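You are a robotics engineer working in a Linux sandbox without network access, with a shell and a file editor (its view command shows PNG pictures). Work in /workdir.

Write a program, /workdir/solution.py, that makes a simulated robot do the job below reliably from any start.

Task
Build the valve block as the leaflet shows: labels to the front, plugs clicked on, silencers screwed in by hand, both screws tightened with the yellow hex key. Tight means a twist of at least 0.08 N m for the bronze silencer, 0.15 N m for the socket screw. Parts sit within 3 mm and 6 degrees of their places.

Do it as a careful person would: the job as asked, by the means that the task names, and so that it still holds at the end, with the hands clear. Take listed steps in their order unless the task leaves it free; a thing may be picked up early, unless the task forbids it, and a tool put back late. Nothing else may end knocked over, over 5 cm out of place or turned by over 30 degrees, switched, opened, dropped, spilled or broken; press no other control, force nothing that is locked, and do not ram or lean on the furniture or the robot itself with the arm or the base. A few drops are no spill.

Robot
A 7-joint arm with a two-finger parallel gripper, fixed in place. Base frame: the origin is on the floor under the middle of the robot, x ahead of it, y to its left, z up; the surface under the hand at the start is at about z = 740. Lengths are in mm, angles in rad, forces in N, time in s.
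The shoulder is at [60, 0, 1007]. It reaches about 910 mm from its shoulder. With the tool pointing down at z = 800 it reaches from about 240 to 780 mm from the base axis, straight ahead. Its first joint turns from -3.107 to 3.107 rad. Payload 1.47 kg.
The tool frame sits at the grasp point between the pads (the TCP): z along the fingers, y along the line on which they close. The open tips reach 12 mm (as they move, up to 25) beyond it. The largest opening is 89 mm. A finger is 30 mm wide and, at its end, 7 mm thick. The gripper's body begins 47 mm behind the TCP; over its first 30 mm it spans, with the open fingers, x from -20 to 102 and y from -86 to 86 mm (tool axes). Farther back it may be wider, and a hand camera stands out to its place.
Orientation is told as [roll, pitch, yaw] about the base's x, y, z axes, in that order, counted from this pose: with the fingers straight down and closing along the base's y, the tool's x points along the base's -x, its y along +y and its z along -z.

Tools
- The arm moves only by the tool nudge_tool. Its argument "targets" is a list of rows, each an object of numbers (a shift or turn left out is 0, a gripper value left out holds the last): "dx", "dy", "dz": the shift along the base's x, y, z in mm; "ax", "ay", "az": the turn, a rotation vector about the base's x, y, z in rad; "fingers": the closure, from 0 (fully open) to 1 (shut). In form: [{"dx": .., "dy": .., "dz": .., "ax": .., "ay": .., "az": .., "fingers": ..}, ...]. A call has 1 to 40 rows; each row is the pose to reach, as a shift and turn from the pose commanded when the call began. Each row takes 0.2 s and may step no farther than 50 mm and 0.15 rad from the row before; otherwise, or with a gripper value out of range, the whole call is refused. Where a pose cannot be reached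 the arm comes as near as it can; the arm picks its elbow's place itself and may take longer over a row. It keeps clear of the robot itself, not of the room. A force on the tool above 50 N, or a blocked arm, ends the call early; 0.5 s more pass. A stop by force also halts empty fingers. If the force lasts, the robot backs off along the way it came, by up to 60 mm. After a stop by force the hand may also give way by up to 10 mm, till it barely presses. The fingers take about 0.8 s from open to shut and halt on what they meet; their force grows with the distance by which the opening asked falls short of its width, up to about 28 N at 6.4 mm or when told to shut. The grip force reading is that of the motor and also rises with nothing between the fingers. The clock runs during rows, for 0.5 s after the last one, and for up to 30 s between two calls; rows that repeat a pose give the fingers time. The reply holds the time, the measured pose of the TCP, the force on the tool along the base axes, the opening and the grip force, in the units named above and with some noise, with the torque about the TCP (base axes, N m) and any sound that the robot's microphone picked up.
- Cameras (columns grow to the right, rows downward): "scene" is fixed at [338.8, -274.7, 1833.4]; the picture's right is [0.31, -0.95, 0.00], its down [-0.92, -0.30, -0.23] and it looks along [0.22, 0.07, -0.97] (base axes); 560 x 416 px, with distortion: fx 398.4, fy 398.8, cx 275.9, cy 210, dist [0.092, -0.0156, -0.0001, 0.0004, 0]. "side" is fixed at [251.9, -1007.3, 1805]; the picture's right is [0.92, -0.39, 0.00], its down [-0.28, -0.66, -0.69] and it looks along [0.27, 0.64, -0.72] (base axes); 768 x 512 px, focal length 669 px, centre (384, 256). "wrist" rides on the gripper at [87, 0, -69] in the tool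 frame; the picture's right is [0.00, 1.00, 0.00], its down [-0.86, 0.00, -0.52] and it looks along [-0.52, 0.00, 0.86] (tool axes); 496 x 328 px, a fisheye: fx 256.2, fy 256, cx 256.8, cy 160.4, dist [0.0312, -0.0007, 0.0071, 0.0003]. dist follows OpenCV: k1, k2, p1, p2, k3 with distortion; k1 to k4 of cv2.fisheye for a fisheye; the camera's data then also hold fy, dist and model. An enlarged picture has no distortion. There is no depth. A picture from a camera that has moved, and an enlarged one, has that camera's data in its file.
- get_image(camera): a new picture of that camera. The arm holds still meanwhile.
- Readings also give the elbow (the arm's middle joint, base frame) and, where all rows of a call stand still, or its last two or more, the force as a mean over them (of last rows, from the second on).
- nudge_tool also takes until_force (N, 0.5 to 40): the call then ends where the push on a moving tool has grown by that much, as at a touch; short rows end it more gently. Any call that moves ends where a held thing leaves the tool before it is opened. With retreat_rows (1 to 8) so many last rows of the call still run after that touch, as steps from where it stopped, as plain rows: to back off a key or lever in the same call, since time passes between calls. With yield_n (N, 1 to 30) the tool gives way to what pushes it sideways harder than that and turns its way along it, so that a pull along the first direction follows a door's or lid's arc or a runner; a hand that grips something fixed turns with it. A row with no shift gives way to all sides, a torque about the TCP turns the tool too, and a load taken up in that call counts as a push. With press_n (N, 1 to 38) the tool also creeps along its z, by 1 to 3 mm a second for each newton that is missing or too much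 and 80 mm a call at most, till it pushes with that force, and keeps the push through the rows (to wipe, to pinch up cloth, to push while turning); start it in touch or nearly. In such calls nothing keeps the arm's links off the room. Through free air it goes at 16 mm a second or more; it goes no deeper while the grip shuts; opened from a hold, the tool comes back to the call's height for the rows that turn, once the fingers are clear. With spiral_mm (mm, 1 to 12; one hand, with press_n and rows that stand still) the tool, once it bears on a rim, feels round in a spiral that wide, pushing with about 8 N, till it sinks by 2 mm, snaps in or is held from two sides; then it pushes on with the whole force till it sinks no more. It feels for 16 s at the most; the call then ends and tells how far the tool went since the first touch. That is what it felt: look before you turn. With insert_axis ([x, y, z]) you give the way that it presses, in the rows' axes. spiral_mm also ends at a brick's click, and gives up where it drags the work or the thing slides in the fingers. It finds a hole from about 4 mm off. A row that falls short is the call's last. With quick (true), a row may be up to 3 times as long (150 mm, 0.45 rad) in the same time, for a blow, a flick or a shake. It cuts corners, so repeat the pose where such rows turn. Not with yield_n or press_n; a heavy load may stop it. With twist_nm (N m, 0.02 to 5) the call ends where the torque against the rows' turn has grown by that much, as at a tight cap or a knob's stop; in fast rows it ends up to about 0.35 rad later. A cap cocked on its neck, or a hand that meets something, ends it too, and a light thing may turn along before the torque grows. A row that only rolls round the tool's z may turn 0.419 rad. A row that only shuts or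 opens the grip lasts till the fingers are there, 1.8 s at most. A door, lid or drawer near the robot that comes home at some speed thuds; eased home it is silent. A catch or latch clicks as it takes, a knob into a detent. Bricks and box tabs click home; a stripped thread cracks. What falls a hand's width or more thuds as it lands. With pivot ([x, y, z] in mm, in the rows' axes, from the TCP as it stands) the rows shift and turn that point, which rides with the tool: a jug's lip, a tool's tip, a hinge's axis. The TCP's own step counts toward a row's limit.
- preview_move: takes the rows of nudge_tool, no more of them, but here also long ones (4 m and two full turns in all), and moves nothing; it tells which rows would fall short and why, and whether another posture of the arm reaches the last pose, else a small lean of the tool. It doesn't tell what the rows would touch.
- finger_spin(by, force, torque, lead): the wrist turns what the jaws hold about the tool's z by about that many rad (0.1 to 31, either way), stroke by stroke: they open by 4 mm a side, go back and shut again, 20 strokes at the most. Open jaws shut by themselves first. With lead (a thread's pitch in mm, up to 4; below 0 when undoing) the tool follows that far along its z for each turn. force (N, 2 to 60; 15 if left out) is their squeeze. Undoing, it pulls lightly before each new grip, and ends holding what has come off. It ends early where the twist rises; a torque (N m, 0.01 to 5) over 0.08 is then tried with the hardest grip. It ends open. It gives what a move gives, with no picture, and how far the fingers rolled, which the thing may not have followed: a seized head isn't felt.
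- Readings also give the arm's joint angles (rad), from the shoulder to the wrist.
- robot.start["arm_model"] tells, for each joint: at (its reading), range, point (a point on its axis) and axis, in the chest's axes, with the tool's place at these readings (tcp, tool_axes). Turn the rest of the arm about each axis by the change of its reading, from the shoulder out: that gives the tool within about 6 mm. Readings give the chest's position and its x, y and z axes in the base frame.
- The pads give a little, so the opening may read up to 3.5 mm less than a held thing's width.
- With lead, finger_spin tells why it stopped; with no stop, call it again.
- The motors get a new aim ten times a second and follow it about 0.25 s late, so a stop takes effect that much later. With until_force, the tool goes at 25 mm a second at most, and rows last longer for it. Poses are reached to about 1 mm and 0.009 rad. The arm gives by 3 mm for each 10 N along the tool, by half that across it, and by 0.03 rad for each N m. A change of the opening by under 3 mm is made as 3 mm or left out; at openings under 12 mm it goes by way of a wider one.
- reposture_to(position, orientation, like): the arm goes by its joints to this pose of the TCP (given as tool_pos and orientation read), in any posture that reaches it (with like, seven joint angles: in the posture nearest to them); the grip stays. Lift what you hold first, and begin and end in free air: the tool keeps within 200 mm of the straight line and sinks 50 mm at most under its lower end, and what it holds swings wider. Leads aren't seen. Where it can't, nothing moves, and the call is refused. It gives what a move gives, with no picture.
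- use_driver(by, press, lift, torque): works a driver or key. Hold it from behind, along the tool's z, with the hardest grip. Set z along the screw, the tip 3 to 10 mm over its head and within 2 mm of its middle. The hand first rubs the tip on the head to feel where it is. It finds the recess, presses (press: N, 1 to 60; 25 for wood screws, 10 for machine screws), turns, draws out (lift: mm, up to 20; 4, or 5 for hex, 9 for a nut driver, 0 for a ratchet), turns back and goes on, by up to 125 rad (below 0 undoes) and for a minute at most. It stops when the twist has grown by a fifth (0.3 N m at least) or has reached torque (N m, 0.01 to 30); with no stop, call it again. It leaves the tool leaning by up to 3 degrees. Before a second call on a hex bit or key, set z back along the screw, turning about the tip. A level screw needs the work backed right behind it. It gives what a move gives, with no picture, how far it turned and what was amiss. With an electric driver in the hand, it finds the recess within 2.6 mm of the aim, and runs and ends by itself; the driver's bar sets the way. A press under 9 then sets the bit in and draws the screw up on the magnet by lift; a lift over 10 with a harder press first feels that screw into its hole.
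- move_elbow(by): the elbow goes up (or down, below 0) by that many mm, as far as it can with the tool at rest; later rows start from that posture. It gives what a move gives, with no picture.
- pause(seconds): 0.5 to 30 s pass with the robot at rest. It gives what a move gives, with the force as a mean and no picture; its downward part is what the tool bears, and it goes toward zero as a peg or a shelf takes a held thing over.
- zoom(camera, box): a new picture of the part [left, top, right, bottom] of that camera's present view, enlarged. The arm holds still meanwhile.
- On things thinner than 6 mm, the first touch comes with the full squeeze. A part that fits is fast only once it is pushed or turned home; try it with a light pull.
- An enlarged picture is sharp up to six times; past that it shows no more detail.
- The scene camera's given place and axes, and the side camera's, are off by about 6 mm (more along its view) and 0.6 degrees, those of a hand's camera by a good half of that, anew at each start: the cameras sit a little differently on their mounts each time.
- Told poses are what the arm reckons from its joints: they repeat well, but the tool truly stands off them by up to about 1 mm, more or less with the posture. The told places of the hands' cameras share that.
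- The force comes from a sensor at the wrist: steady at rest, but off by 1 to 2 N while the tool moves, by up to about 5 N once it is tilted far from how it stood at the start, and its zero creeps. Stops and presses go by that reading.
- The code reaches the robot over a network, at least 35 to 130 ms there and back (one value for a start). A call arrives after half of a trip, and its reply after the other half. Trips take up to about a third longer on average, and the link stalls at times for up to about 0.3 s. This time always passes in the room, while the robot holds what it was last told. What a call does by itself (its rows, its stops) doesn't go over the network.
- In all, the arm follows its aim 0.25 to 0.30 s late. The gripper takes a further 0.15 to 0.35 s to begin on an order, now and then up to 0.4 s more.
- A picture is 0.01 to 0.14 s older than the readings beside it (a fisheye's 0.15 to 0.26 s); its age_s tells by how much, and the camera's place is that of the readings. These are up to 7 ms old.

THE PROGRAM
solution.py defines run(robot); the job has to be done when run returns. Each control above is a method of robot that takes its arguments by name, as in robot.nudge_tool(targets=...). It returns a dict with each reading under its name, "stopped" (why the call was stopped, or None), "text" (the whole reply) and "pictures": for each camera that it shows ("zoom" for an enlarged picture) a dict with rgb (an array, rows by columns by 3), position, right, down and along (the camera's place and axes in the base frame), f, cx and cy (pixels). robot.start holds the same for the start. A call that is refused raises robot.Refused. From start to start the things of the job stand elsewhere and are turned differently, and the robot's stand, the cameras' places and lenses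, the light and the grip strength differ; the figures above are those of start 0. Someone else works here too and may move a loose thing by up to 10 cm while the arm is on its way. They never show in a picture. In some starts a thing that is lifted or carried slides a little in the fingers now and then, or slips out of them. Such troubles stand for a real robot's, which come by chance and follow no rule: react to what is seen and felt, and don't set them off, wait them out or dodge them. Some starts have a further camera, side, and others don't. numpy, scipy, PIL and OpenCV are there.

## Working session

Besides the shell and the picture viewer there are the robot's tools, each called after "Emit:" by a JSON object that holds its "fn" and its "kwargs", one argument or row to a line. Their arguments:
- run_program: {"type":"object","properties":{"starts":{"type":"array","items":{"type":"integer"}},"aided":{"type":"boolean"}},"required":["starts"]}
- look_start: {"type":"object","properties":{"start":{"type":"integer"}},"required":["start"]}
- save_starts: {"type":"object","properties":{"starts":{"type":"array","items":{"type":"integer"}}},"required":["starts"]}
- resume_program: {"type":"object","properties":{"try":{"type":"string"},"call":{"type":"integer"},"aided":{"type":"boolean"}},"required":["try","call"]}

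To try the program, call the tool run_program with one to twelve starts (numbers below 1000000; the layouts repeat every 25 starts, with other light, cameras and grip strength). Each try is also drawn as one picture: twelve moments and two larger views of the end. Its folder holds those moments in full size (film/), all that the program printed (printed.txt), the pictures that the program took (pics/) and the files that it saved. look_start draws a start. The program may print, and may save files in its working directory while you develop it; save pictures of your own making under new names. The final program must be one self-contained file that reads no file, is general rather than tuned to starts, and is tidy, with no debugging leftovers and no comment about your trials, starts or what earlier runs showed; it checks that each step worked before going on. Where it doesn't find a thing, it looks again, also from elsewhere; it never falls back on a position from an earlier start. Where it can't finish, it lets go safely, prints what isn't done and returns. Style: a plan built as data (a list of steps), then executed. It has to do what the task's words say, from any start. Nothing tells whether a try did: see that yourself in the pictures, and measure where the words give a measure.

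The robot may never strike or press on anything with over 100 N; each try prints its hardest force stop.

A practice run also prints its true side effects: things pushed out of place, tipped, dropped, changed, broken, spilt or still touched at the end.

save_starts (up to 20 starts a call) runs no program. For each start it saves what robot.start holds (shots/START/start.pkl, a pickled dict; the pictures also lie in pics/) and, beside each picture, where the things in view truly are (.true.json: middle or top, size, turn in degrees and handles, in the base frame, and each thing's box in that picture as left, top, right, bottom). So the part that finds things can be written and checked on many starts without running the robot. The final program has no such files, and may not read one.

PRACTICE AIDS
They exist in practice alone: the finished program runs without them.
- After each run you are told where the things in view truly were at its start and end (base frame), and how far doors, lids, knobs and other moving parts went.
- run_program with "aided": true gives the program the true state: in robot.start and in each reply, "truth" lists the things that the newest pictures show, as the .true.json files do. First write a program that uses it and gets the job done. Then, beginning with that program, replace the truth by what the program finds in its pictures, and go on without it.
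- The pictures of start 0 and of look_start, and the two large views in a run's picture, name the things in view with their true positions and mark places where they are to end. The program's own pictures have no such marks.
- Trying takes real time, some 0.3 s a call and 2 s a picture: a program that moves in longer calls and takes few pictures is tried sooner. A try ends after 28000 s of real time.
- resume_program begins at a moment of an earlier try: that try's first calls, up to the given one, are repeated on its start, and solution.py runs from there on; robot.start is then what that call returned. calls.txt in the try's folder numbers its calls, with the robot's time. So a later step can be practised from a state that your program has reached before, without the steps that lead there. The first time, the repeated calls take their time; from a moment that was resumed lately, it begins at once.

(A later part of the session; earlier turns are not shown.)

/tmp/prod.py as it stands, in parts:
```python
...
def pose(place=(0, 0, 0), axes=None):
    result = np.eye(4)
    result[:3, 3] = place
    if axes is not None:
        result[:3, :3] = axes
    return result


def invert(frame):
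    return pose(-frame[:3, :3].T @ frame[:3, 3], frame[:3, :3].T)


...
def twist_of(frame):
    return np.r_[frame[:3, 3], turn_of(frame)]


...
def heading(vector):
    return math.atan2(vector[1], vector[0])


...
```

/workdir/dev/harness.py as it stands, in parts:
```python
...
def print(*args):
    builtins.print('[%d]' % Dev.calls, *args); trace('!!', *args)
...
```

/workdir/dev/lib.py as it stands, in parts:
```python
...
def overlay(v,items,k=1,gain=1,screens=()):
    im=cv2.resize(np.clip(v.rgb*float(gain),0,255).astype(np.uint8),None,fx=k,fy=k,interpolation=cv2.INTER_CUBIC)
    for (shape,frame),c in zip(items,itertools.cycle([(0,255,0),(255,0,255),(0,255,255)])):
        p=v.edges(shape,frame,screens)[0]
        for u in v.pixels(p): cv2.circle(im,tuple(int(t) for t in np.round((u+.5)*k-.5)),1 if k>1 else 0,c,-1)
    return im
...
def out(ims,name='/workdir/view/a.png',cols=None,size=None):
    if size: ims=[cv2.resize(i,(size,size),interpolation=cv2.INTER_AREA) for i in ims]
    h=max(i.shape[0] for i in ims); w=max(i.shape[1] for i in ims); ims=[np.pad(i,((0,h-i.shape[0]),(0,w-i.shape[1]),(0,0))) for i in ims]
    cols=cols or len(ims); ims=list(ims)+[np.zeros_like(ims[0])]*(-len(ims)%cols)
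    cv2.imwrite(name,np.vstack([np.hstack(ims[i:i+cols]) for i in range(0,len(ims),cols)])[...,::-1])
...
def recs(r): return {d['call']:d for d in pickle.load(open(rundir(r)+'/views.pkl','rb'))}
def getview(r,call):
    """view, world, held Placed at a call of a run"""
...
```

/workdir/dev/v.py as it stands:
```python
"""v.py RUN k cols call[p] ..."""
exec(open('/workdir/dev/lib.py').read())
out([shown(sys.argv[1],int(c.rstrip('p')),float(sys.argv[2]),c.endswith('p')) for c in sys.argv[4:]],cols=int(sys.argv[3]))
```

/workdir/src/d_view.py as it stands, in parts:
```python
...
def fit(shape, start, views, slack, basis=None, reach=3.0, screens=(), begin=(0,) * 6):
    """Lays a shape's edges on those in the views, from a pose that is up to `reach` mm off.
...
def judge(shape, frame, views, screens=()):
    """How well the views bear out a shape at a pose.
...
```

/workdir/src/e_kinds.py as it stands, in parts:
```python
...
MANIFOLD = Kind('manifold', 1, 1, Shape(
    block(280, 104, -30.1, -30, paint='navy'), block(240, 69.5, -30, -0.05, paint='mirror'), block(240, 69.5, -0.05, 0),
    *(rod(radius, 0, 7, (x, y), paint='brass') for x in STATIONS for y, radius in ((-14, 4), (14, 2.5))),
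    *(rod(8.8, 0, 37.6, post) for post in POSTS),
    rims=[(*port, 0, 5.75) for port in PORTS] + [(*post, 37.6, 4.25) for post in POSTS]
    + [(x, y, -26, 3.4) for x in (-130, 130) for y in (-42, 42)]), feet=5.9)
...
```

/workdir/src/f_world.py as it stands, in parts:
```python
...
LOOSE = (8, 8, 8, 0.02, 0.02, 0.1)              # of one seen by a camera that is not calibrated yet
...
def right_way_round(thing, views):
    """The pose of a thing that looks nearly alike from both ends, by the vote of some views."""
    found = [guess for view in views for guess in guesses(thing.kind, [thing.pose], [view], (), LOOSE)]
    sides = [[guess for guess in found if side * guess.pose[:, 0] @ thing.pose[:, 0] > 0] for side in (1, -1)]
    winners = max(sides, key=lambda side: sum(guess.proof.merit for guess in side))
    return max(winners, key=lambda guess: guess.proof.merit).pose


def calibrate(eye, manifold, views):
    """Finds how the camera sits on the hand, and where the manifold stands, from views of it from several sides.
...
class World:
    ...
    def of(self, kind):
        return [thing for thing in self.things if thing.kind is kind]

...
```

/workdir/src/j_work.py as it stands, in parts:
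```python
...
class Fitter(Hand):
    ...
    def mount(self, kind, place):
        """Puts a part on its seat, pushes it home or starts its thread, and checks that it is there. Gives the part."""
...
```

```bash
cd /workdir; grep -h calibrated runs/03[5-9]*/log.txt | cut -c1-140; cat dev/lib.py; cat dev/harness.py
```

```text
  26   35.1 calibrated 0.386 <[639.6 -28.6 776. ] yaw -1.58 zz 1.00> <[ 86.8   2.1 -71. ] yaw 1.58 zz 0.86>
  26   34.7 calibrated 0.169 <[640.5  20.3 776. ] yaw -1.57 zz 1.00> <[ 80.1   0.  -64.5] yaw 1.57 zz 0.85>
  26   34.3 calibrated 0.318 <[640.1 -79.8 776. ] yaw -1.57 zz 1.00> <[ 88.9  -1.6 -68.5] yaw 1.57 zz 0.86>
  26   39.3 calibrated 0.163 <[ 640.  -179.9  776. ] yaw -1.57 zz 1.00> <[ 85.5  -1.1 -65.4] yaw 1.57 zz 0.85>
  26   34.3 calibrated 0.196 <[ 640.2 -180.2  776. ] yaw -1.57 zz 1.00> <[ 84.4   0.4 -71.4] yaw 1.57 zz 0.86>
  26   36.7 calibrated 0.280 <[ 640.2 -180.2  776. ] yaw -1.57 zz 1.00> <[ 90.2  -2.7 -72. ] yaw 1.58 zz 0.86>
  26   37.0 calibrated 0.230 <[639.6 -80.  776. ] yaw -1.56 zz 1.00> <[ 86.6   0.2 -66.1] yaw 1.57 zz 0.86>
  26   34.6 calibrated 0.342 <[639.2 -29.3 776. ] yaw -1.57 zz 1.00> <[ 88.6  -1.2 -70. ] yaw 1.57 zz 0.86>
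  26   33.6 calibrated 0.213 <[640.1  18.9 776. ] yaw -1.57 zz 1.00> <[ 86.4   3.2 -69.5] yaw 1.57 zz 0.86>
  26   32.3 calibrated 0.273 <[639.9 -80.1 776. ] yaw -1.57 zz 1.00> <[ 91.1  -2.9 -76.4] yaw 1.58 zz 0.86>
  26   35.9 calibrated 0.234 <[ 640.3 -180.   776. ] yaw -1.57 zz 1.00> <[ 91.   -0.7 -73. ] yaw 1.57 zz 0.85>
  25   37.2 calibrated 0.262 <[ 640.3 -180.   776. ] yaw -1.58 zz 1.00> <[ 83.4  -0.1 -68.8] yaw 1.57 zz 0.86>
  26   34.0 calibrated 0.147 <[ 641.1 -179.8  776. ] yaw -1.57 zz 1.00> <[ 89.7   0.9 -76.4] yaw 1.57 zz 0.85>
  26   35.0 calibrated 0.207 <[640.3  20.4 776. ] yaw -1.57 zz 1.00> <[ 84.5   0.8 -71.6] yaw 1.56 zz 0.85>
  26   33.9 calibrated 0.120 <[640.3  19.8 776. ] yaw -1.58 zz 1.00> <[ 90.    1.8 -74.5] yaw 1.57 zz 0.85>
  25   34.2 calibrated 0.239 <[ 640.6 -130.1  776. ] yaw -1.57 zz 1.00> <[ 86.5  -2.3 -67.1] yaw 1.57 zz 0.86>
  26   33.7 calibrated 0.478 <[639.4 -80.3 776. ] yaw -1.57 zz 1.00> <[ 89.3  -0.6 -71.1] yaw 1.57 zz 0.85>
  25   35.6 calibrated 0.262 <[ 640.1 -128.8  776. ] yaw -1.57 zz 1.00> <[ 88.8   0.2 -77.4] yaw 1.57 zz 0.86>
  26   35.6 calibrated 0.258 <[640.2  20.3 776. ] yaw -1.57 zz 1.00> <[ 88.2  -0.  -69.2] yaw 1.57 zz 0.86>
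  26   34.0 calibrated 0.210 <[641.3 -79.1 776. ] yaw -1.57 zz 1.00> <[ 87.3  -1.9 -72.8] yaw 1.58 zz 0.86>
  26   35.2 calibrated 0.290 <[640. -30. 776.] yaw -1.57 zz 1.00> <[ 86.9  -1.7 -68.7] yaw 1.57 zz 0.86>
  25   36.8 calibrated 0.293 <[ 639.9 -130.2  776. ] yaw -1.58 zz 1.00> <[ 90.5   0.8 -74.7] yaw 1.57 zz 0.86>
  26   33.0 calibrated 0.244 <[640.2 -79.6 776. ] yaw -1.57 zz 1.00> <[ 88.7  -0.6 -74.7] yaw 1.57 zz 0.86>
  25   34.8 calibrated 0.727 <[ 640.1 -128.7  776. ] yaw -1.59 zz 1.00> <[ 90.    3.3 -75.5] yaw 1.58 zz 0.86>
  26   34.2 calibrated 0.138 <[ 640.1 -180.   776. ] yaw -1.57 zz 1.00> <[ 91.9   2.6 -69.4] yaw 1.57 zz 0.85>
  26   33.0 calibrated 0.232 <[ 640.4 -180.   776. ] yaw -1.57 zz 1.00> <[ 84.8  -0.3 -71.3] yaw 1.57 zz 0.86>
import pickle,sys,glob,time
def trace(*a): pass
exec(''.join(open(f).read() for f in sorted(glob.glob('/workdir/src/*.py'))))
np.set_printoptions(suppress=True,linewidth=160)
def eye_of(s):
    S=pickle.load(open(f'/workdir/shots/{s}/start.pkl','rb'))
    return Eye(S['pictures']['wrist'],pose(S['tool_pos'],Rotation.from_euler('xyz',S['orientation']).as_matrix()@HAND_DOWN))
EYE=eye_of(0); EYE.mount=twist(np.array([86.1404,-3.2006,-65.0843,-0.4224,-0.4336,1.5315])); EYE.cast=np.array([1.01,1,1.17],np.float32)
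def load(n): return pickle.load(open(glob.glob('/workdir/runs/%03d_*/log.pkl'%n)[0],'rb'))
def loads(n,s): return pickle.load(open('/workdir/runs/%03d_start%d/log.pkl'%(n,s),'rb'))
def V_(l,eye=None): return View(l['pic'],pose(l['p'],l['R']),l['opening'],eye or EYE)
def overlay(v,items,k=1,gain=1,screens=()):
    im=cv2.resize(np.clip(v.rgb*float(gain),0,255).astype(np.uint8),None,fx=k,fy=k,interpolation=cv2.INTER_CUBIC)
    for (shape,frame),c in zip(items,itertools.cycle([(0,255,0),(255,0,255),(0,255,255)])):
        p=v.edges(shape,frame,screens)[0]
        for u in v.pixels(p): cv2.circle(im,tuple(int(t) for t in np.round((u+.5)*k-.5)),1 if k>1 else 0,c,-1)
    return im
PCOL=np.array([(0,0,0),(120,120,120),(255,255,255),(0,0,0),(0,80,255),(0,0,130),(255,0,0),(255,130,0),(255,255,0),(160,160,0),(120,60,20)],np.uint8)
def paintmap(v):
    P=v.paints*np.array([.01,.5,1,1,1,.9,1,1,1,.8,.7])[:,None,None]; im=PCOL[P.argmax(0)]; im[P.max(0)<=0]=(0,255,0); im[np.abs(P).max(0)==0]=(0,70,0); return im
def out(ims,name='/workdir/view/a.png',cols=None,size=None):
    if size: ims=[cv2.resize(i,(size,size),interpolation=cv2.INTER_AREA) for i in ims]
    h=max(i.shape[0] for i in ims); w=max(i.shape[1] for i in ims); ims=[np.pad(i,((0,h-i.shape[0]),(0,w-i.shape[1]),(0,0))) for i in ims]
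    cols=cols or len(ims); ims=list(ims)+[np.zeros_like(ims[0])]*(-len(ims)%cols)
    cv2.imwrite(name,np.vstack([np.hstack(ims[i:i+cols]) for i in range(0,len(ims),cols)])[...,::-1])
def survey(s):
    L=loads(19,s); e=eye_of(s); c=np.median(np.vstack([l['pic']['rgb'].reshape(-1,3) for l in L[:4]]),0); e.cast=(c/c[1]).astype(np.float32)
    return L,[V_(l,e) for l in L]
K={k.name:k for k in KINDS}
def rundir(r): return glob.glob('/workdir/runs/%s*'%r)[0] if not r[-1].isdigit() or '_' not in r else '/workdir/runs/'+r
def recs(r): return {d['call']:d for d in pickle.load(open(rundir(r)+'/views.pkl','rb'))}
def getview(r,call):
    """view, world, held Placed at a call of a run"""
    d=recs(r)[call]; e=eye_of(0); e.mount,e.cast=d['mount'],d['cast']
    fs=sorted(glob.glob(rundir(r)+'/pics/*_zoom.png'),key=lambda f:int(f.split('/')[-1].split('_')[0])); idx=sorted(recs(r)).index(call); f=fs[len(fs)-len(recs(r))+idx]
    v=View(dict(rgb=cv2.imread(f)[...,::-1].copy(),f=d['f'],cx=d['cx'],cy=d['cy']),d['tool'],d['opening'],e)
    W=World()
    for n,p,fx in d['things']:
        t=Thing(K[n],p); t.fixed=fx; W.things.append(t)
    held=d['held'] and Thing(K[d['held'][0]],d['tool']@d['held'][1])
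    return v,W,held
def shown(r,call,k=1.5,plain=False):
    v,W,held=getview(r,call); T=W.things+([held] if held else [])
    g=min(2.5,150/np.percentile(v.rgb,70)); im=cv2.resize(np.clip(v.rgb*float(g),0,255).astype(np.uint8),None,fx=k,fy=k,interpolation=cv2.INTER_CUBIC)
    for t in [] if plain else T:
        p=v.edges(t.shape,t.pose,[o for o in T if o is not t])[0]
        for u in v.pixels(p): cv2.circle(im,tuple(int(x) for x in np.round((u+.5)*k-.5)),1 if k>1.2 else 0,(255,0,255) if t is held else (0,255,0),-1)
    cv2.putText(im,str(call),(3,14),0,0.5,(255,255,0),1); return im


# ================================================================ dev harness
import builtins, pickle, copyreg, os, time, traceback, glob
np.set_printoptions(suppress=True, linewidth=250, precision=2)
class Dev:
    calls = 0; t = 0.0; log = open('log.txt', 'w'); views = []; fitter = None
def _fmt(a):
    if isinstance(a, np.ndarray) and a.shape == (4, 4):
        return '<%s yaw %.2f zz %.2f>' % (np.round(a[:3, 3], 1), heading(a[:, 0]), a[2, 2])
    if isinstance(a, Proof): return 'P(a%d s%.2f p%.2f e%.2f m%d)' % a
    if isinstance(a, (float, np.floating)): return '%.3f' % a
    if isinstance(a, np.ndarray) and a.shape == (6,): return '%s%s' % (np.round(a[:3], 2), np.array2string(a[3:], precision=3))
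    if isinstance(a, str): return a.split(';')[0][:110] if a.startswith('stopped') else a
    return str(a)
def trace(*args):
    if args[0] == 'view':
        v, f = args[1], Dev.fitter
        Dev.views.append(dict(call=Dev.calls, tool=v.tool, opening=f.arm.opening, f=v.focal, cx=v.centre[0], cy=v.centre[1], mount=f.eye.mount, cast=f.eye.cast,
                              things=[(t.kind.name, t.pose, t.fixed) for t in f.world.things], held=f.world.held and (f.world.held.kind.name, f.in_hand), truth=Dev.truth))
        pickle.dump(Dev.views, open('views.pkl', 'wb')); return
    builtins.print('%4d %6.1f' % (Dev.calls, Dev.t), *map(_fmt, args), file=Dev.log, flush=True)
def print(*args):
    builtins.print('[%d]' % Dev.calls, *args); trace('!!', *args)
class Counted:
    def __init__(self, robot): self._r = robot; self.start = robot.start; self.Refused = robot.Refused; Dev.truth = None
    def __getattr__(self, name):
        def call(**k):
            try: r = getattr(self._r, name)(**k)
            except self._r.Refused as e: trace('REFUSED', name, str(e)[:200]); raise
            Dev.calls += 1; Dev.t = r.get('time') or Dev.t; Dev.truth = r.get('truth')
            for l in r['text'].splitlines():
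                if l.startswith('heard') or 'out of reach' in l or 'passed its limit' in l or 'left the' in l or 'short' in l: trace('>>', l[:200])
            return r
        return call
def _state(f):
    th = lambda t: t and dict(t.__dict__, kind=t.kind.name, shape=None, views=[])
    return dict(things=[th(t) for t in f.world.things], held=th(f.world.held), mount=f.eye.mount, cast=f.eye.cast, lens={k: v for k, v in f.eye.lens.items()},
                arm={k: v for k, v in f.arm.__dict__.items() if k not in ('robot', 'reply')}, hold=f.hold and f.world.held and [h is f.hold for h in HOLDS[f.world.held.kind]].index(True),
                rest={k: v for k, v in f.__dict__.items() if k not in ('arm', 'world', 'eye', 'hold')}, calls=Dev.calls)
def _restore(robot, s):
    def th(d):
        k = next(k for k in KINDS if k.name == d['kind']); t = Thing(k, d['pose']); t.__dict__.update(d, kind=k, shape=k.shape); return t
    robot.start = dict(robot.start, pictures={'wrist': s['lens']}, **{'opening': 0, 'stopped': None, 'tool_pos': [0, 0, 0], 'orientation': [0, 0, 0], 'wrist_force': [0] * 3, 'moment': [0] * 3, 'joint angles': [0] * 7})
    f = Fitter(robot); f.__dict__.update(s['rest']); f.arm.__dict__.update(s['arm']); f.eye.mount, f.eye.cast = s['mount'], s['cast']
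    f.world.things = [th(d) for d in s['things']]; f.world.held = s['held'] and th(s['held'])
    f.hold = f.world.held and HOLDS[f.world.held.kind][s['hold']]; Dev.calls = s['calls']
    return f
def run(robot):
    robot = Counted(robot); first = 0
    if RESUME:
        first = RESUME[1]; fitter = _restore(robot, pickle.load(open('/workdir/runs/%s/state%02d.pkl' % RESUME, 'rb')))
    else: fitter = Fitter(robot)
    Dev.fitter = fitter
    try:
        for number, step in list(enumerate(PLAN))[first:LAST]:
            pickle.dump(_state(fitter), open('state%02d.pkl' % number, 'wb')); trace('==== step', number, step.words, 'cpu %.0f' % time.process_time())
            if number in SKIP: continue
            if not carry_out(fitter, step):
                fitter.leave(); print('Not done from step', number, step.words); return
        pickle.dump(_state(fitter), open('state%02d.pkl' % (number + 1), 'wb')); print('done')
    except Exception:
        trace(traceback.format_exc()); raise
```

```bash
cd /workdir; cat src/d_view.py
```

```text
# ---------------------------------------------------------------- pictures

# Each paint's hue and the half width round it (degrees), and its least and most saturation, with the bench as grey.
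HUES = {'blue': (222, 22, 0.45, 2), 'navy': (226, 26, 0.14, 0.75), 'red': (0, 13, 0.38, 2), 'orange': (25, 13, 0.33, 2),
        'yellow': (53, 17, 0.3, 2), 'brass': (47, 21, 0.3, 2), 'bronze': (27, 12, 0.2, 0.58)}
EDGE_BIAS = 0.12
Placed = namedtuple('Placed', 'shape pose')
Proof = namedtuple('Proof', 'area shown paint edges merit')


def ramp(values, middle, width):
    return np.clip((values - middle) / width + 0.5, 0, 1)


def coarse(spacing):
    """The nearest of a few standard spacings, so that sampled shapes can be reused."""
    return 2 ** (round(3 * math.log2(spacing)) / 3)


@functools.lru_cache(maxsize=None)
def fingers(opening):
    """The fingers and their links at an opening in whole millimetres, in the tool frame."""
    tip = tip_depth(opening)
    return Shape(*(block(width, outer - inner, tip - back, tip - front, (0, side * (opening + inner + outer) / 2))
                   for width, inner, outer, front, back in ((30, 0.6, 7, 0, 18), (30, 0.6, 14, 17, 45),
                                                            (34, 2, 26, 36, 60), (34, 2, 55, 48, 90))
                   for side in (-1, 1)))


class Eye:
    """The hand's camera: its pose in the tool frame, its lens and its colour cast."""

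    def __init__(self, picture, tool):
        self.lens = picture
        axes = np.c_[picture['right'], picture['down'], picture['along']]
        self.mount = invert(tool) @ pose(picture['position'], axes)
        self.mount[:3, :3] = turn(turn_of(self.mount))
        self.cast = np.ones(3, np.float32)

    def box(self, seen, radius):
        """The part of the fisheye picture that holds a ball, whose middle is given in the camera's frame."""
        lens, off = self.lens, math.atan2(norm(seen[:2]), seen[2])
        middle = np.array([lens['cx'], lens['cy']]) + lens['f'] * off * level(heading(seen))[:2]
        size = np.array(lens['rgb'].shape[1::-1])
        half = np.clip(lens['f'] * math.atan2(radius, norm(seen)), 35, size.min() / 2)
        middle = np.clip(middle, half, size - half)
        return [int(round(side)) for side in (*(middle - half), *(middle + half))]


class View:
    """An undistorted picture from the hand's camera, with the pose and opening that the hand had."""

    def __init__(self, picture, tool, opening, eye):
        self.rgb = picture['rgb']
        self.focal, self.centre = picture['f'], np.array([picture['cx'], picture['cy']])
        self.size = np.array(self.rgb.shape[1::-1])
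        self.tool, self.eye, self.fingers = tool, eye, Placed(fingers(round(opening)), tool)
        self.smooth = cv2.GaussianBlur(np.sqrt(self.rgb.astype(np.float32) + 8) * 16, (0, 0), 0.7)
        self.grain = float(np.median(np.linalg.norm(np.diff(self.smooth, axis=1), axis=2)))

    @property
    def camera(self):
        return self.tool @ self.eye.mount

    def pixels(self, points):
        seen = carry(invert(self.camera), points)
        return seen[..., :2] / np.maximum(seen[..., 2:], 1.0) * self.focal + self.centre

    def holds(self, pixels, border=4):
        return ((pixels > border) & (pixels < self.size - 1 - border)).all(-1)

    def brightness(self, points):
        columns, rows = np.clip(np.round(self.pixels(points)), 0, self.size - 1).astype(int).T
        return self.smooth[rows, columns].max(1)

    def point_at(self, pixel, height):
        """Where the ray of this pixel meets the level plane at this height."""
        ray = self.camera[:3, :3] @ np.r_[(np.asarray(pixel) - self.centre) / self.focal, 1]
        return self.camera[:3, 3] + ray * (height - self.camera[2, 3]) / min(ray[2], -1e-3)

    def scale(self, point):
        """Millimetres per pixel at this point."""
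        return max(carry(invert(self.camera), point)[2], 30.0) / self.focal

    def covered(self, placed, grown):
        """The mask of the pixels that these placed shapes cover, grown by some pixels."""
        mask = np.zeros(self.size[::-1], np.uint8)
        for thing in placed:
            for piece in thing.shape.pieces:
                corners = np.clip(self.pixels(carry(thing.pose, corners_of(piece))), -20000, 20000)
                cv2.fillConvexPoly(mask, cv2.convexHull(np.round(corners).astype(np.int32)), 1)
        return cv2.dilate(mask, np.ones((2 * grown + 1,) * 2, np.uint8)) > 0

    def hidden(self, points, screens):
        """Which of the points lie behind or deep within these placed shapes."""
        hidden, eye = np.zeros(len(points), bool), self.camera[:3, 3]
        points = points + 3 * (eye - points) / np.linalg.norm(eye - points, axis=1, keepdims=True)
        middle = points.mean(0) if len(points) else eye
        ray, width = eye - middle, np.linalg.norm(points - middle, axis=1).max(initial=0)
        for screen in screens:
            off = carry(screen.pose, screen.shape.middle) - middle
            if norm(off - ray * np.clip(off @ ray / (ray @ ray + 1e-9), 0, 1)) < screen.shape.radius + width:
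                inward = invert(screen.pose)
                hidden |= screen.shape.hides(carry(inward, points), carry(inward, eye), 0.3)
        return hidden

    def paints(self):
        """For each paint and pixel: 1 where it is that paint, -1 where it is not, 0 where the picture cannot tell."""
        def hsv(blur):
            colours = cv2.GaussianBlur(self.rgb.astype(np.float32), (0, 0), blur) / self.eye.cast
            return cv2.split(cv2.cvtColor(colours / 255, cv2.COLOR_RGB2HSV))

        def hued(name, hue, saturation, value):
            middle, half, least, most = HUES[name]
            return (ramp(-np.abs(wrap(hue - middle, 360)), -half, 6) * ramp(saturation, least, 0.12)
                    * ramp(-saturation, -most, 0.08) * ramp(value * saturation, 0.05, 0.03))

        hue, saturation, value = sharp = hsv(0.8)
        maps = {name: hued(name, *sharp) for name in HUES}
        distance = max(norm(self.point_at(self.size / 2, BENCH + 40) - self.camera[:3, 3]), 90)
        maps['bronze'] = hued('bronze', *hsv(1.5 * self.focal / distance))      # blurred over its speckles
        blind = self.covered([self.fingers], 3)
        bright = value / np.median(value[~blind & (saturation <= max(0.2, np.median(saturation)))])
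        maps['black'] = ramp(-bright, -0.62, 0.4) * ramp(-saturation * bright, -0.2, 0.08)
        maps['grey'] = ramp(-saturation, -0.28, 0.1)
        maps['mirror'] = np.ones_like(value)
        warm = ramp(saturation * np.cos(np.radians(hue - 45)), 0.06, 0.03)
        maps['white'] = 0.45 + (warm - 0.45) * maps['grey'] * ramp(bright, 0.5, 0.1)     # colours may be print on it
        stack = np.array([2 * maps[name] - 1 for name in PAINTS], np.float32) * ~blind
        stack[:, [0, -1], :] = stack[:, :, [0, -1]] = 0
        return stack

    def painted(self, frames, points, normals, paints):
        """For a shape's skin at each of some poses: how its points' paints agree, the solid angles that they fill,
        and a score. A paint that the bare bench shows too earns nothing."""
        frames = invert(self.camera) @ np.asarray(frames)
        axes = frames[:, :3, :3].transpose(0, 2, 1)
        seen = points @ axes + frames[:, None, :3, 3]
        pixels = seen[..., :2] / np.maximum(seen[..., 2:], 1.0) * self.focal + self.centre
        columns, rows = np.moveaxis(np.clip(np.round(pixels), 0, self.size - 1).astype(int), -1, 0)
        filled = np.maximum(-(seen * (normals @ axes)).sum(-1), 0) / np.square(seen).sum(-1) ** 1.5
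        marks = self.paints[paints, rows, columns]
        return marks, filled, (np.minimum(marks, paints > PAINTS.index('grey')) * filled).sum(1)

    def faces(self, shape, frame, screens):
        """The part of a shape's skin that faces the camera and that nothing hides."""
        eye = carry(invert(frame), self.camera[:3, 3])
        points, normals, paints = shape.skin(coarse(max(shape.radius / 14, 2 * self.scale(carry(frame, shape.middle)))))
        keep = ((eye - points) * normals).sum(1) > 0
        lifted = points[keep] + 0.02 * normals[keep] / np.linalg.norm(normals[keep], axis=1, keepdims=True)
        keep[keep] = ~shape.hides(lifted, eye, 0) & ~self.hidden(carry(frame, lifted), screens)
        return points[keep], normals[keep], paints[keep]

    def edges(self, shape, frame, screens):
        """Points on the edges of a shape that should show, the edges' directions, and the points' spacing."""
        spacing = coarse(max(3 * self.scale(carry(frame, shape.middle)), shape.radius / 120))
        points, ways = shape.edges(carry(invert(frame), self.camera[:3, 3]), spacing)
        points, ways = carry(frame, points), ways @ frame[:3, :3].T
        keep = self.holds(self.pixels(points))
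        keep[keep] = ~self.hidden(points[keep], [*screens, self.fingers])
        return points[keep], ways[keep], spacing

    def edges_near(self, points, ways, reach):
        """For points on a model's edges: the picture's edge near each, the direction across it, and its strength."""
        pixels = self.pixels(points)
        along = self.pixels(points + 0.1 * ways) - pixels
        along /= np.linalg.norm(along, axis=1, keepdims=True) + 1e-12
        across = np.c_[-along[:, 1], along[:, 0]]
        steps = np.arange(-math.ceil(reach) - 1, math.ceil(reach) + 1.01, 0.5)
        profile = 0
        for side in (-1.5, 0, 1.5):
            grid = (pixels[:, None] + across[:, None] * steps[:, None] + along[:, None] * side).astype(np.float32)
            profile = profile + cv2.remap(self.smooth, grid[..., 0], grid[..., 1], cv2.INTER_LINEAR,
                                          borderMode=cv2.BORDER_REPLICATE) / 3
        slope, steps = np.linalg.norm(profile[:, 2:] - profile[:, :-2], axis=2), steps[1:-1]
        peak = (slope[:, 1:-1] > slope[:, :-2]) & (slope[:, 1:-1] >= slope[:, 2:])
        merit = np.where(peak, np.sqrt(slope[:, 1:-1]) * np.exp(-0.5 * (steps[1:-1] / (0.8 * reach)) ** 2), 0)
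        rows, best = np.arange(len(points)), merit.argmax(1) + 1
        before, top, after = slope[rows, best - 1], slope[rows, best], slope[rows, best + 1]
        offset = steps[best] + 0.25 * (before - after) / np.minimum(before - 2 * top + after, -1e-6)
        strength = np.where(merit.max(1) > 0, np.clip((top - 1.5 * self.grain - 0.5) / 6, 0, 1), 0)
        return np.where(strength > 0, offset, 0), across, strength


def slide(shape, frame, views, screens, step, plane=np.eye(3)):
    """Slides and turns a shape till its paints lie best on those in the views. Gives its pose and score.

    It keeps to the plane of the first two of these axes.
    """
    faces = [(view, view.faces(shape, frame, screens)) for view in views]
    finest = min(view.scale(carry(frame, shape.middle)) for view in views)
    for _ in range(80):
        middle = carry(frame, shape.middle)
        turned = [swung(frame, middle, plane[:, 2] * side * step / shape.radius) for side in (0, -1, 1)]
        tries = np.repeat(turned, 9, axis=0)
        tries[:, :3, 3] += step * np.array(list(itertools.product((0, -1, 1), repeat=2)) * 3) @ plane[:, :2].T
        scores = sum(view.painted(tries, *skin)[2] for view, skin in faces)
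        frame = tries[scores.argmax()]
        if not scores.argmax():
            step /= 2
            if step < max(finest / 2, 0.2):
                break
    return frame, scores.max()


def fit(shape, start, views, slack, basis=None, reach=3.0, screens=(), begin=(0,) * 6):
    """Lays a shape's edges on those in the views, from a pose that is up to `reach` mm off.

    `slack` is how far the pose may shift and turn in the axes of `basis` (level axes at its middle if left out), and
    `begin` is the shift and turn that is tried first.
    """
    basis = pose(carry(start, shape.middle)) if basis is None else basis
    change, firmness = np.array(begin, float), np.diag(1 / np.square(slack))
    frame = basis @ twist(change) @ invert(basis) @ start
    for share in (1, 1, 0.7, 0.5, 0.3, 0.15, 0, 0):
        normal, right = firmness.copy(), firmness @ -change
        for view in views:
            points, ways, _ = view.edges(shape, frame, screens)
            if len(points) < 8:
                continue
            middle, scale = points.mean(0), view.scale(points.mean(0))
            pixels_reach = max(reach * share / scale, 0.6 / scale, 2.0)
            offset, across, strength = view.edges_near(points, ways, pixels_reach)
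            seen = carry(invert(view.camera), points)
            slant = -(across * seen[:, :2]).sum(1, keepdims=True) / seen[:, 2:]
            pull = np.c_[across, slant] * view.focal / seen[:, 2:] @ view.camera[:3, :3].T
            local = pull @ basis[:3, :3]
            rows = np.c_[local, np.cross(carry(invert(basis), points) - change[:3], local)]
            weight = strength / (1 + (offset / (0.35 * pixels_reach)) ** 2) * min(1, 150 / len(points)) / 0.5 ** 2
            # Light and blur bias all edges of one picture alike: allow for a small false shift, zoom and turn.
            size = math.sqrt(((points - middle) ** 2).sum(1).mean())
            bias = max(EDGE_BIAS, 0.3 * scale) * np.c_[pull, np.cross(points - middle, pull) / size,
                                                       pull @ (middle - view.camera[:3, 3]) / size]
            rows, shared = np.c_[rows, offset], bias.T * weight
            sums = rows.T @ (rows * weight[:, None])
            sums -= (shared @ rows).T @ np.linalg.solve(shared @ bias + np.eye(7), shared @ rows)
            normal, right = normal + sums[:6, :6], right + sums[:6, 6]
        change += np.linalg.solve(normal, right)
        frame = basis @ twist(change) @ invert(basis) @ start
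    return frame


def judge(shape, frame, views, screens=()):
    """How well the views bear out a shape at a pose.

    Gives the area in view, the share of the shape that is within the pictures, the shares of its paint and of its
    edges that agree with them, and a merit by which rival poses can be ranked.
    """
    area = whole = agreed = earned = length = borne = 1e-6
    for view in views:
        (marks,), (filled,), (score,) = view.painted([frame], *view.faces(shape, frame, screens))
        square = norm(carry(frame, shape.middle) - view.camera[:3, 3]) ** 2
        area, whole = area + square * filled @ (marks != 0), whole + square * filled.sum()
        agreed, earned = agreed + square * filled @ marks, earned + square * score
        points, ways, spacing = view.edges(shape, frame, screens)
        if len(points):
            scale = view.scale(points.mean(0))
            offset, _, strength = view.edges_near(points, ways, max(0.6 / scale, 2.0))
            borne += spacing * np.minimum(2 * strength, 1) @ (np.abs(offset) < max(1.0, 0.35 / scale))
            length += spacing * len(points)
    return Proof(area, area / whole, 0.5 + 0.5 * agreed / area, borne / (length + 1), earned / 10 + 2 * borne - length)


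def settle(shape, start, view, slack, basis=None, screens=()):
    """The best of several fits to a close view, which begin at a pose and round it. Gives the pose and its proof."""
    levers = np.repeat([1, shape.radius], 3)
    begins = [np.zeros(6)] + [np.eye(6)[axis] * by / levers for by in (1.3, -1.3, 3, -3) for axis in range(6)
                              if slack[axis] * levers[axis] > 0.7 * abs(by)]
    best = None
    for begin in begins:
        frame = fit(shape, start, [view], slack, basis, 2, screens, begin)
        proof = judge(shape, frame, [view], screens)
        if best is None or proof.merit > best[1].merit + 5:
            best = frame, proof
        if proof.edges > 0.88:
            break
    return best
```

```bash
cd /workdir; cat > dev/c5.py <<'E'
exec(open('/workdir/dev/lib.py').read())
r=sys.argv[1]; R=recs(r); calls=sorted(R)[5:9]; print(sorted(R)[:12])
vs=[getview(r,c) for c in calls]
e=vs[0][0].eye
for v,_,_ in vs: v.eye=e
V=[v for v,_,_ in vs]; m=vs[0][1].of(MANIFOLD)[0]
told=e.mount.copy(); p0=m.pose.copy()
m.pose=right_way_round(m,V); p1=m.pose.copy()
def trace(*a): pass
d=calibrate(e,m,V); print(d, m.pose[:3,3].round(2), heading(m.pose[:,0]), twist_of(invert(told)@e.mount).round(4))
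ims=[]
for v in V:
    f=fit(m.shape,m.pose,[v],LOOSE,reach=2); print(twist_of(invert(m.pose)@f).round(3), judge(m.shape,f,[v]), judge(m.shape,m.pose,[v]).edges)
    ims.append(overlay(v,[(m.shape,m.pose)],1))
out(ims,cols=2)
for k in range(4):
    e.mount=told.copy(); m.pose=p1.copy()
    d=calibrate(e,m,V[:k]+V[k+1:]); print('without',k,round(d,3), m.pose[:3,3].round(2), round(heading(m.pose[:,0]),4), twist_of(invert(told)@e.mount).round(4))
E
python3 dev/c5.py 039_start217
```

```text
[3, 6, 9, 11, 14, 16, 19, 22, 25, 28, 31, 35]
0.7271321155604977 [ 640.12 -128.72  776.  ] -1.5866609729474457 [ 3.6136  0.4104 -7.2113  0.0061 -0.01    0.0099]
[-0.795 -0.088 -0.161  0.002  0.     0.001] Proof(area=np.float64(20216.181464811958), shown=np.float64(0.9648761383408763), paint=np.float64(0.9948372402607467), edges=np.float32(0.91112363), merit=np.float64(3518.509339044362)) 0.7956164
[ 0.799 -0.522  0.601 -0.008 -0.007  0.   ] Proof(area=np.float64(20130.95776310544), shown=np.float64(0.9705813297184428), paint=np.float64(0.985067650213896), edges=np.float32(0.8865719), merit=np.float64(3197.5863771565755)) 0.54590166
[ 0.293  0.514 -0.48  -0.005  0.     0.002] Proof(area=np.float64(21150.65834149199), shown=np.float64(0.9999999999999998), paint=np.float64(0.9912630303775322), edges=np.float32(0.9296711), merit=np.float64(3515.8474132352962)) 0.52089506
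[-0.296 -0.514  0.731 -0.009  0.008 -0.002] Proof(area=np.float64(20816.84851405311), shown=np.float64(0.9923610284959032), paint=np.float64(0.9846850625118404), edges=np.float32(0.8646972), merit=np.float64(3149.1847703587678)) 0.6546659
without 0 0.339 [ 639.97 -129.42  776.  ] -1.5718 [ 0.9163 -1.456  -6.518  -0.0022  0.001  -0.0005]
without 1 0.628 [ 640.43 -128.56  776.  ] -1.5719 [ 2.2635 -0.5081 -7.4785  0.0037 -0.003  -0.0022]
without 2 0.608 [ 639.79 -128.67  776.  ] -1.5872 [ 3.0309 -0.0213 -7.0344  0.0051 -0.0066  0.0125]
without 3 0.654 [ 640.37 -128.53  776.  ] -1.5839 [ 2.6339  1.5756 -7.2949  0.0102 -0.0073  0.01  ]
```

View /workdir/view/a.png

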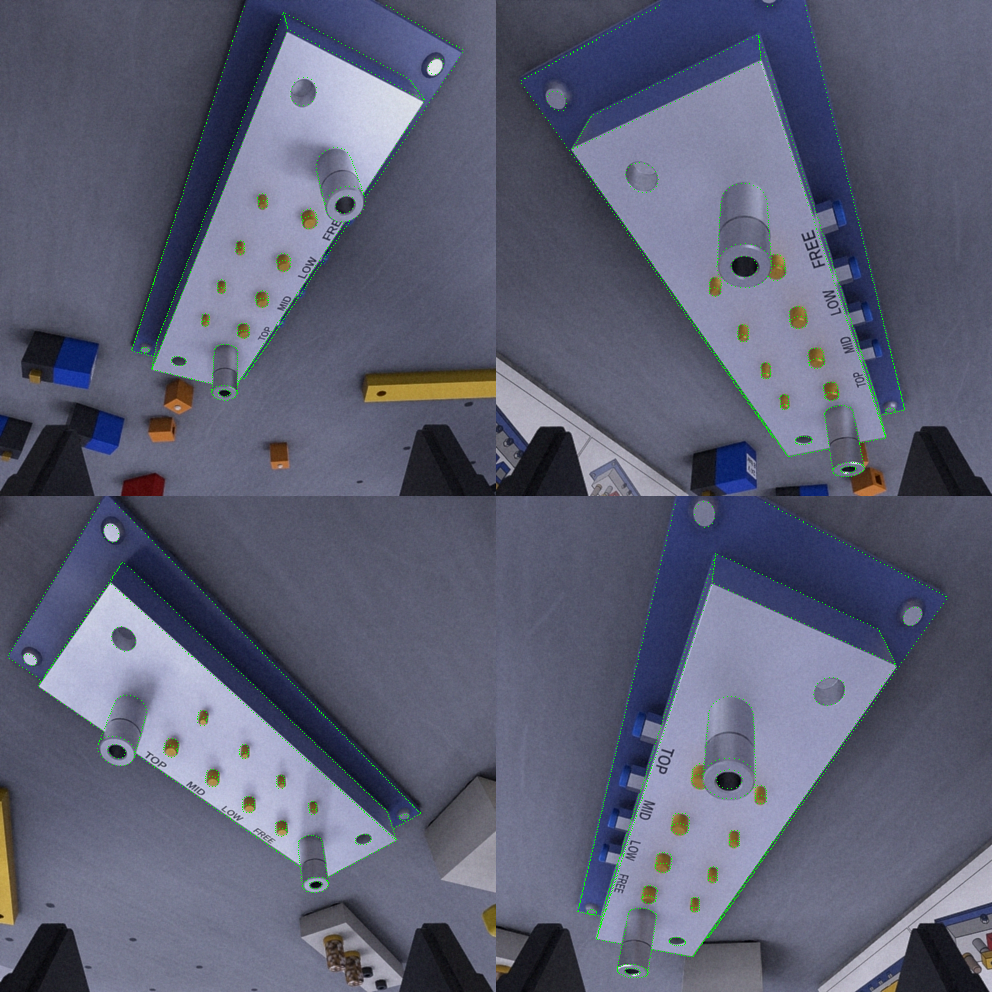

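```bash
cd /workdir; sed -n 1,27p runs/039_start217/calls.txt | cut -c1-260; ls runs/039_start217/pics | head -20; cat runs/039_start217/pics/$(ls runs/039_start217/pics | grep json | sed -n 9p) | head -c 1500
```

```text
1 2.4 s reposture_to
2 3.4 s nudge_tool
3 3.5 s zoom
4 7.9 s reposture_to
5 8.9 s nudge_tool
6 9.0 s zoom
7 11.2 s reposture_to
8 13.0 s nudge_tool
9 13.1 s zoom
10 15.3 s nudge_tool
11 15.3 s zoom
12 16.8 s reposture_to
13 17.9 s nudge_tool
14 17.9 s zoom
15 24.2 s nudge_tool
16 24.2 s zoom
17 26.0 s reposture_to
18 27.0 s nudge_tool
19 27.1 s zoom
20 30.4 s reposture_to
21 31.5 s nudge_tool
22 31.6 s zoom
23 33.7 s reposture_to
24 34.8 s nudge_tool
25 34.8 s zoom
26 66.0 s reposture_to
27 68.9 s nudge_tool
000_scene.json
000_scene.png
000_side.json
000_side.png
000_wrist.json
000_wrist.png
003_zoom.json
003_zoom.png
007_zoom.json
007_zoom.png
011_zoom.json
011_zoom.png
013_zoom.json
013_zoom.png
016_zoom.json
016_zoom.png
019_zoom.json
019_zoom.png
022_zoom.json
022_zoom.png
{"position": [706.6, -279.6, 983.4], "right": [-0.9238, -0.3828, 0.0043], "down": [-0.2515, 0.6153, 0.7471], "along": [-0.2886, 0.6891, -0.6647], "f": 431.5, "cx": 248.5, "cy": 342.1, "age_s": 0.239}
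```

```bash
cd /workdir; cat > dev/c6.py <<'E'
exec(open('/workdir/dev/lib.py').read())
for r in sys.argv[1:]:
    R=recs(r); calls=sorted(R)[5:9]
    vs=[getview(r,c) for c in calls]
    e=vs[0][0].eye
    for v,_,_ in vs: v.eye=e
    V=[v for v,_,_ in vs]; m=vs[0][1].of(MANIFOLD)[0]
    told=e.mount.copy(); m.pose=right_way_round(m,V); p1=m.pose.copy()
    d=calibrate(e,m,V); s='%s %s all %.2f %.3f |'%(r,calls,d,heading(m.pose[:,0]))
    for k in range(4):
        e.mount=told.copy(); m.pose=p1.copy()
        d=calibrate(e,m,V[:k]+V[k+1:]); s+=' %.2f %.3f |'%(d,heading(m.pose[:,0]))
    print(s,flush=True)
E
nproc; ls runs | grep '^03[79]' | xargs -P 4 -n 1 python3 dev/c6.py
```

```text
2
037_start214 [17, 20, 23, 26] all 0.27 -1.574 | 0.29 -1.576 | 0.27 -1.574 | 0.14 -1.572 | 0.27 -1.569 |
037_start201 [17, 20, 23, 26] all 0.23 -1.562 | 0.24 -1.564 | 0.23 -1.564 | 0.14 -1.565 | 0.24 -1.565 |
037_start213 [17, 20, 23, 26] all 0.21 -1.571 | 0.22 -1.571 | 0.17 -1.572 | 0.17 -1.572 | 0.17 -1.572 |
037_start212 [17, 20, 23, 26] all 0.34 -1.572 | 0.32 -1.572 | 0.32 -1.571 | 0.26 -1.573 | 0.33 -1.570 |
037_start216 [17, 19, 22, 25] all 0.26 -1.577 | 0.28 -1.576 | 0.25 -1.579 | 0.17 -1.577 | 0.24 -1.577 |
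037_start215 [17, 20, 23, 26] all 0.23 -1.569 | 0.26 -1.569 | 0.24 -1.570 | 0.13 -1.570 | 0.24 -1.569 |
037_start223 [17, 20, 23, 26] all 0.15 -1.573 | 0.16 -1.574 | 0.16 -1.574 | 0.10 -1.573 | 0.14 -1.574 |
037_start224 [17, 20, 23, 26] all 0.21 -1.567 | 0.15 -1.569 | 0.18 -1.572 | 0.23 -1.568 | 0.21 -1.570 |
039_start202 [17, 20, 23, 26] all 0.12 -1.575 | 0.13 -1.575 | 0.12 -1.575 | 0.09 -1.575 | 0.11 -1.574 |
039_start204 [17, 20, 23, 26] all 0.48 -1.570 | 0.50 -1.570 | 0.42 -1.571 | 0.29 -1.568 | 0.35 -1.567 |
039_start203 [16, 19, 22, 25] all 0.24 -1.569 | 0.08 -1.567 | 0.18 -1.566 | 0.24 -1.570 | 0.23 -1.569 |
039_start206 [16, 19, 22, 25] all 0.26 -1.568 | 0.18 -1.563 | 0.24 -1.564 | 0.18 -1.567 | 0.22 -1.567 |
039_start207 [17, 20, 23, 26] all 0.26 -1.568 | 0.23 -1.568 | 0.22 -1.570 | 0.24 -1.569 | 0.21 -1.570 |
039_start208 [17, 20, 23, 26] all 0.21 -1.574 | 0.23 -1.574 | 0.23 -1.573 | 0.10 -1.575 | 0.22 -1.573 |
039_start209 [17, 20, 23, 26] all 0.29 -1.574 | 0.29 -1.574 | 0.26 -1.574 | 0.15 -1.575 | 0.23 -1.574 |
039_start210 [16, 19, 22, 25] all 0.29 -1.579 | 0.31 -1.576 | 0.31 -1.579 | 0.14 -1.580 | 0.24 -1.581 |
039_start211 [17, 20, 23, 26] all 0.24 -1.572 | 0.28 -1.571 | 0.27 -1.571 | 0.12 -1.569 | 0.21 -1.567 |
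039_start217 [16, 19, 22, 25] all 0.73 -1.587 | 0.34 -1.572 | 0.63 -1.572 | 0.61 -1.587 | 0.65 -1.584 |
039_start218 [17, 20, 23, 26] all 0.14 -1.567 | 0.14 -1.568 | 0.13 -1.567 | 0.11 -1.566 | 0.16 -1.566 |
039_start225 [17, 20, 23, 26] all 0.23 -1.569 | 0.26 -1.570 | 0.22 -1.571 | 0.11 -1.570 | 0.24 -1.570 |
```

```bash
cd /workdir; python3 dev/v.py 039_start217 1 3 801 801p 815 815p 812 818; grep -h "measured plug" runs/03[79]*/log.txt | sed 's/.*P(//' | awk '{print $4}' | sort | uniq -c | tr '\n' ' '
```

```text
      1 e0.31       1 e0.32       1 e0.33       1 e0.35       1 e0.36       2 e0.37       1 e0.38       2 e0.39       1 e0.40       3 e0.41       2 e0.42       3 e0.43       3 e0.44       2 e0.45       3 e0.46       1 e0.47       4 e0.48       1 e0.50       2 e0.51       2 e0.52       1 e0.54       3 e0.55       1 e0.56       3 e0.58       3 e0.60       4 e0.61       1 e0.62       2 e0.64       4 e0.67       1 e0.68       1 e0.70       2 e0.71       1 e0.72       2 e0.73       3 e0.74       1 e0.75       2 e0.76       4 e0.78       1 e0.79       3 e0.80       1 e0.82       1 e0.83       1 e0.84       2 e0.85       1 e0.86       1 e0.88 
```

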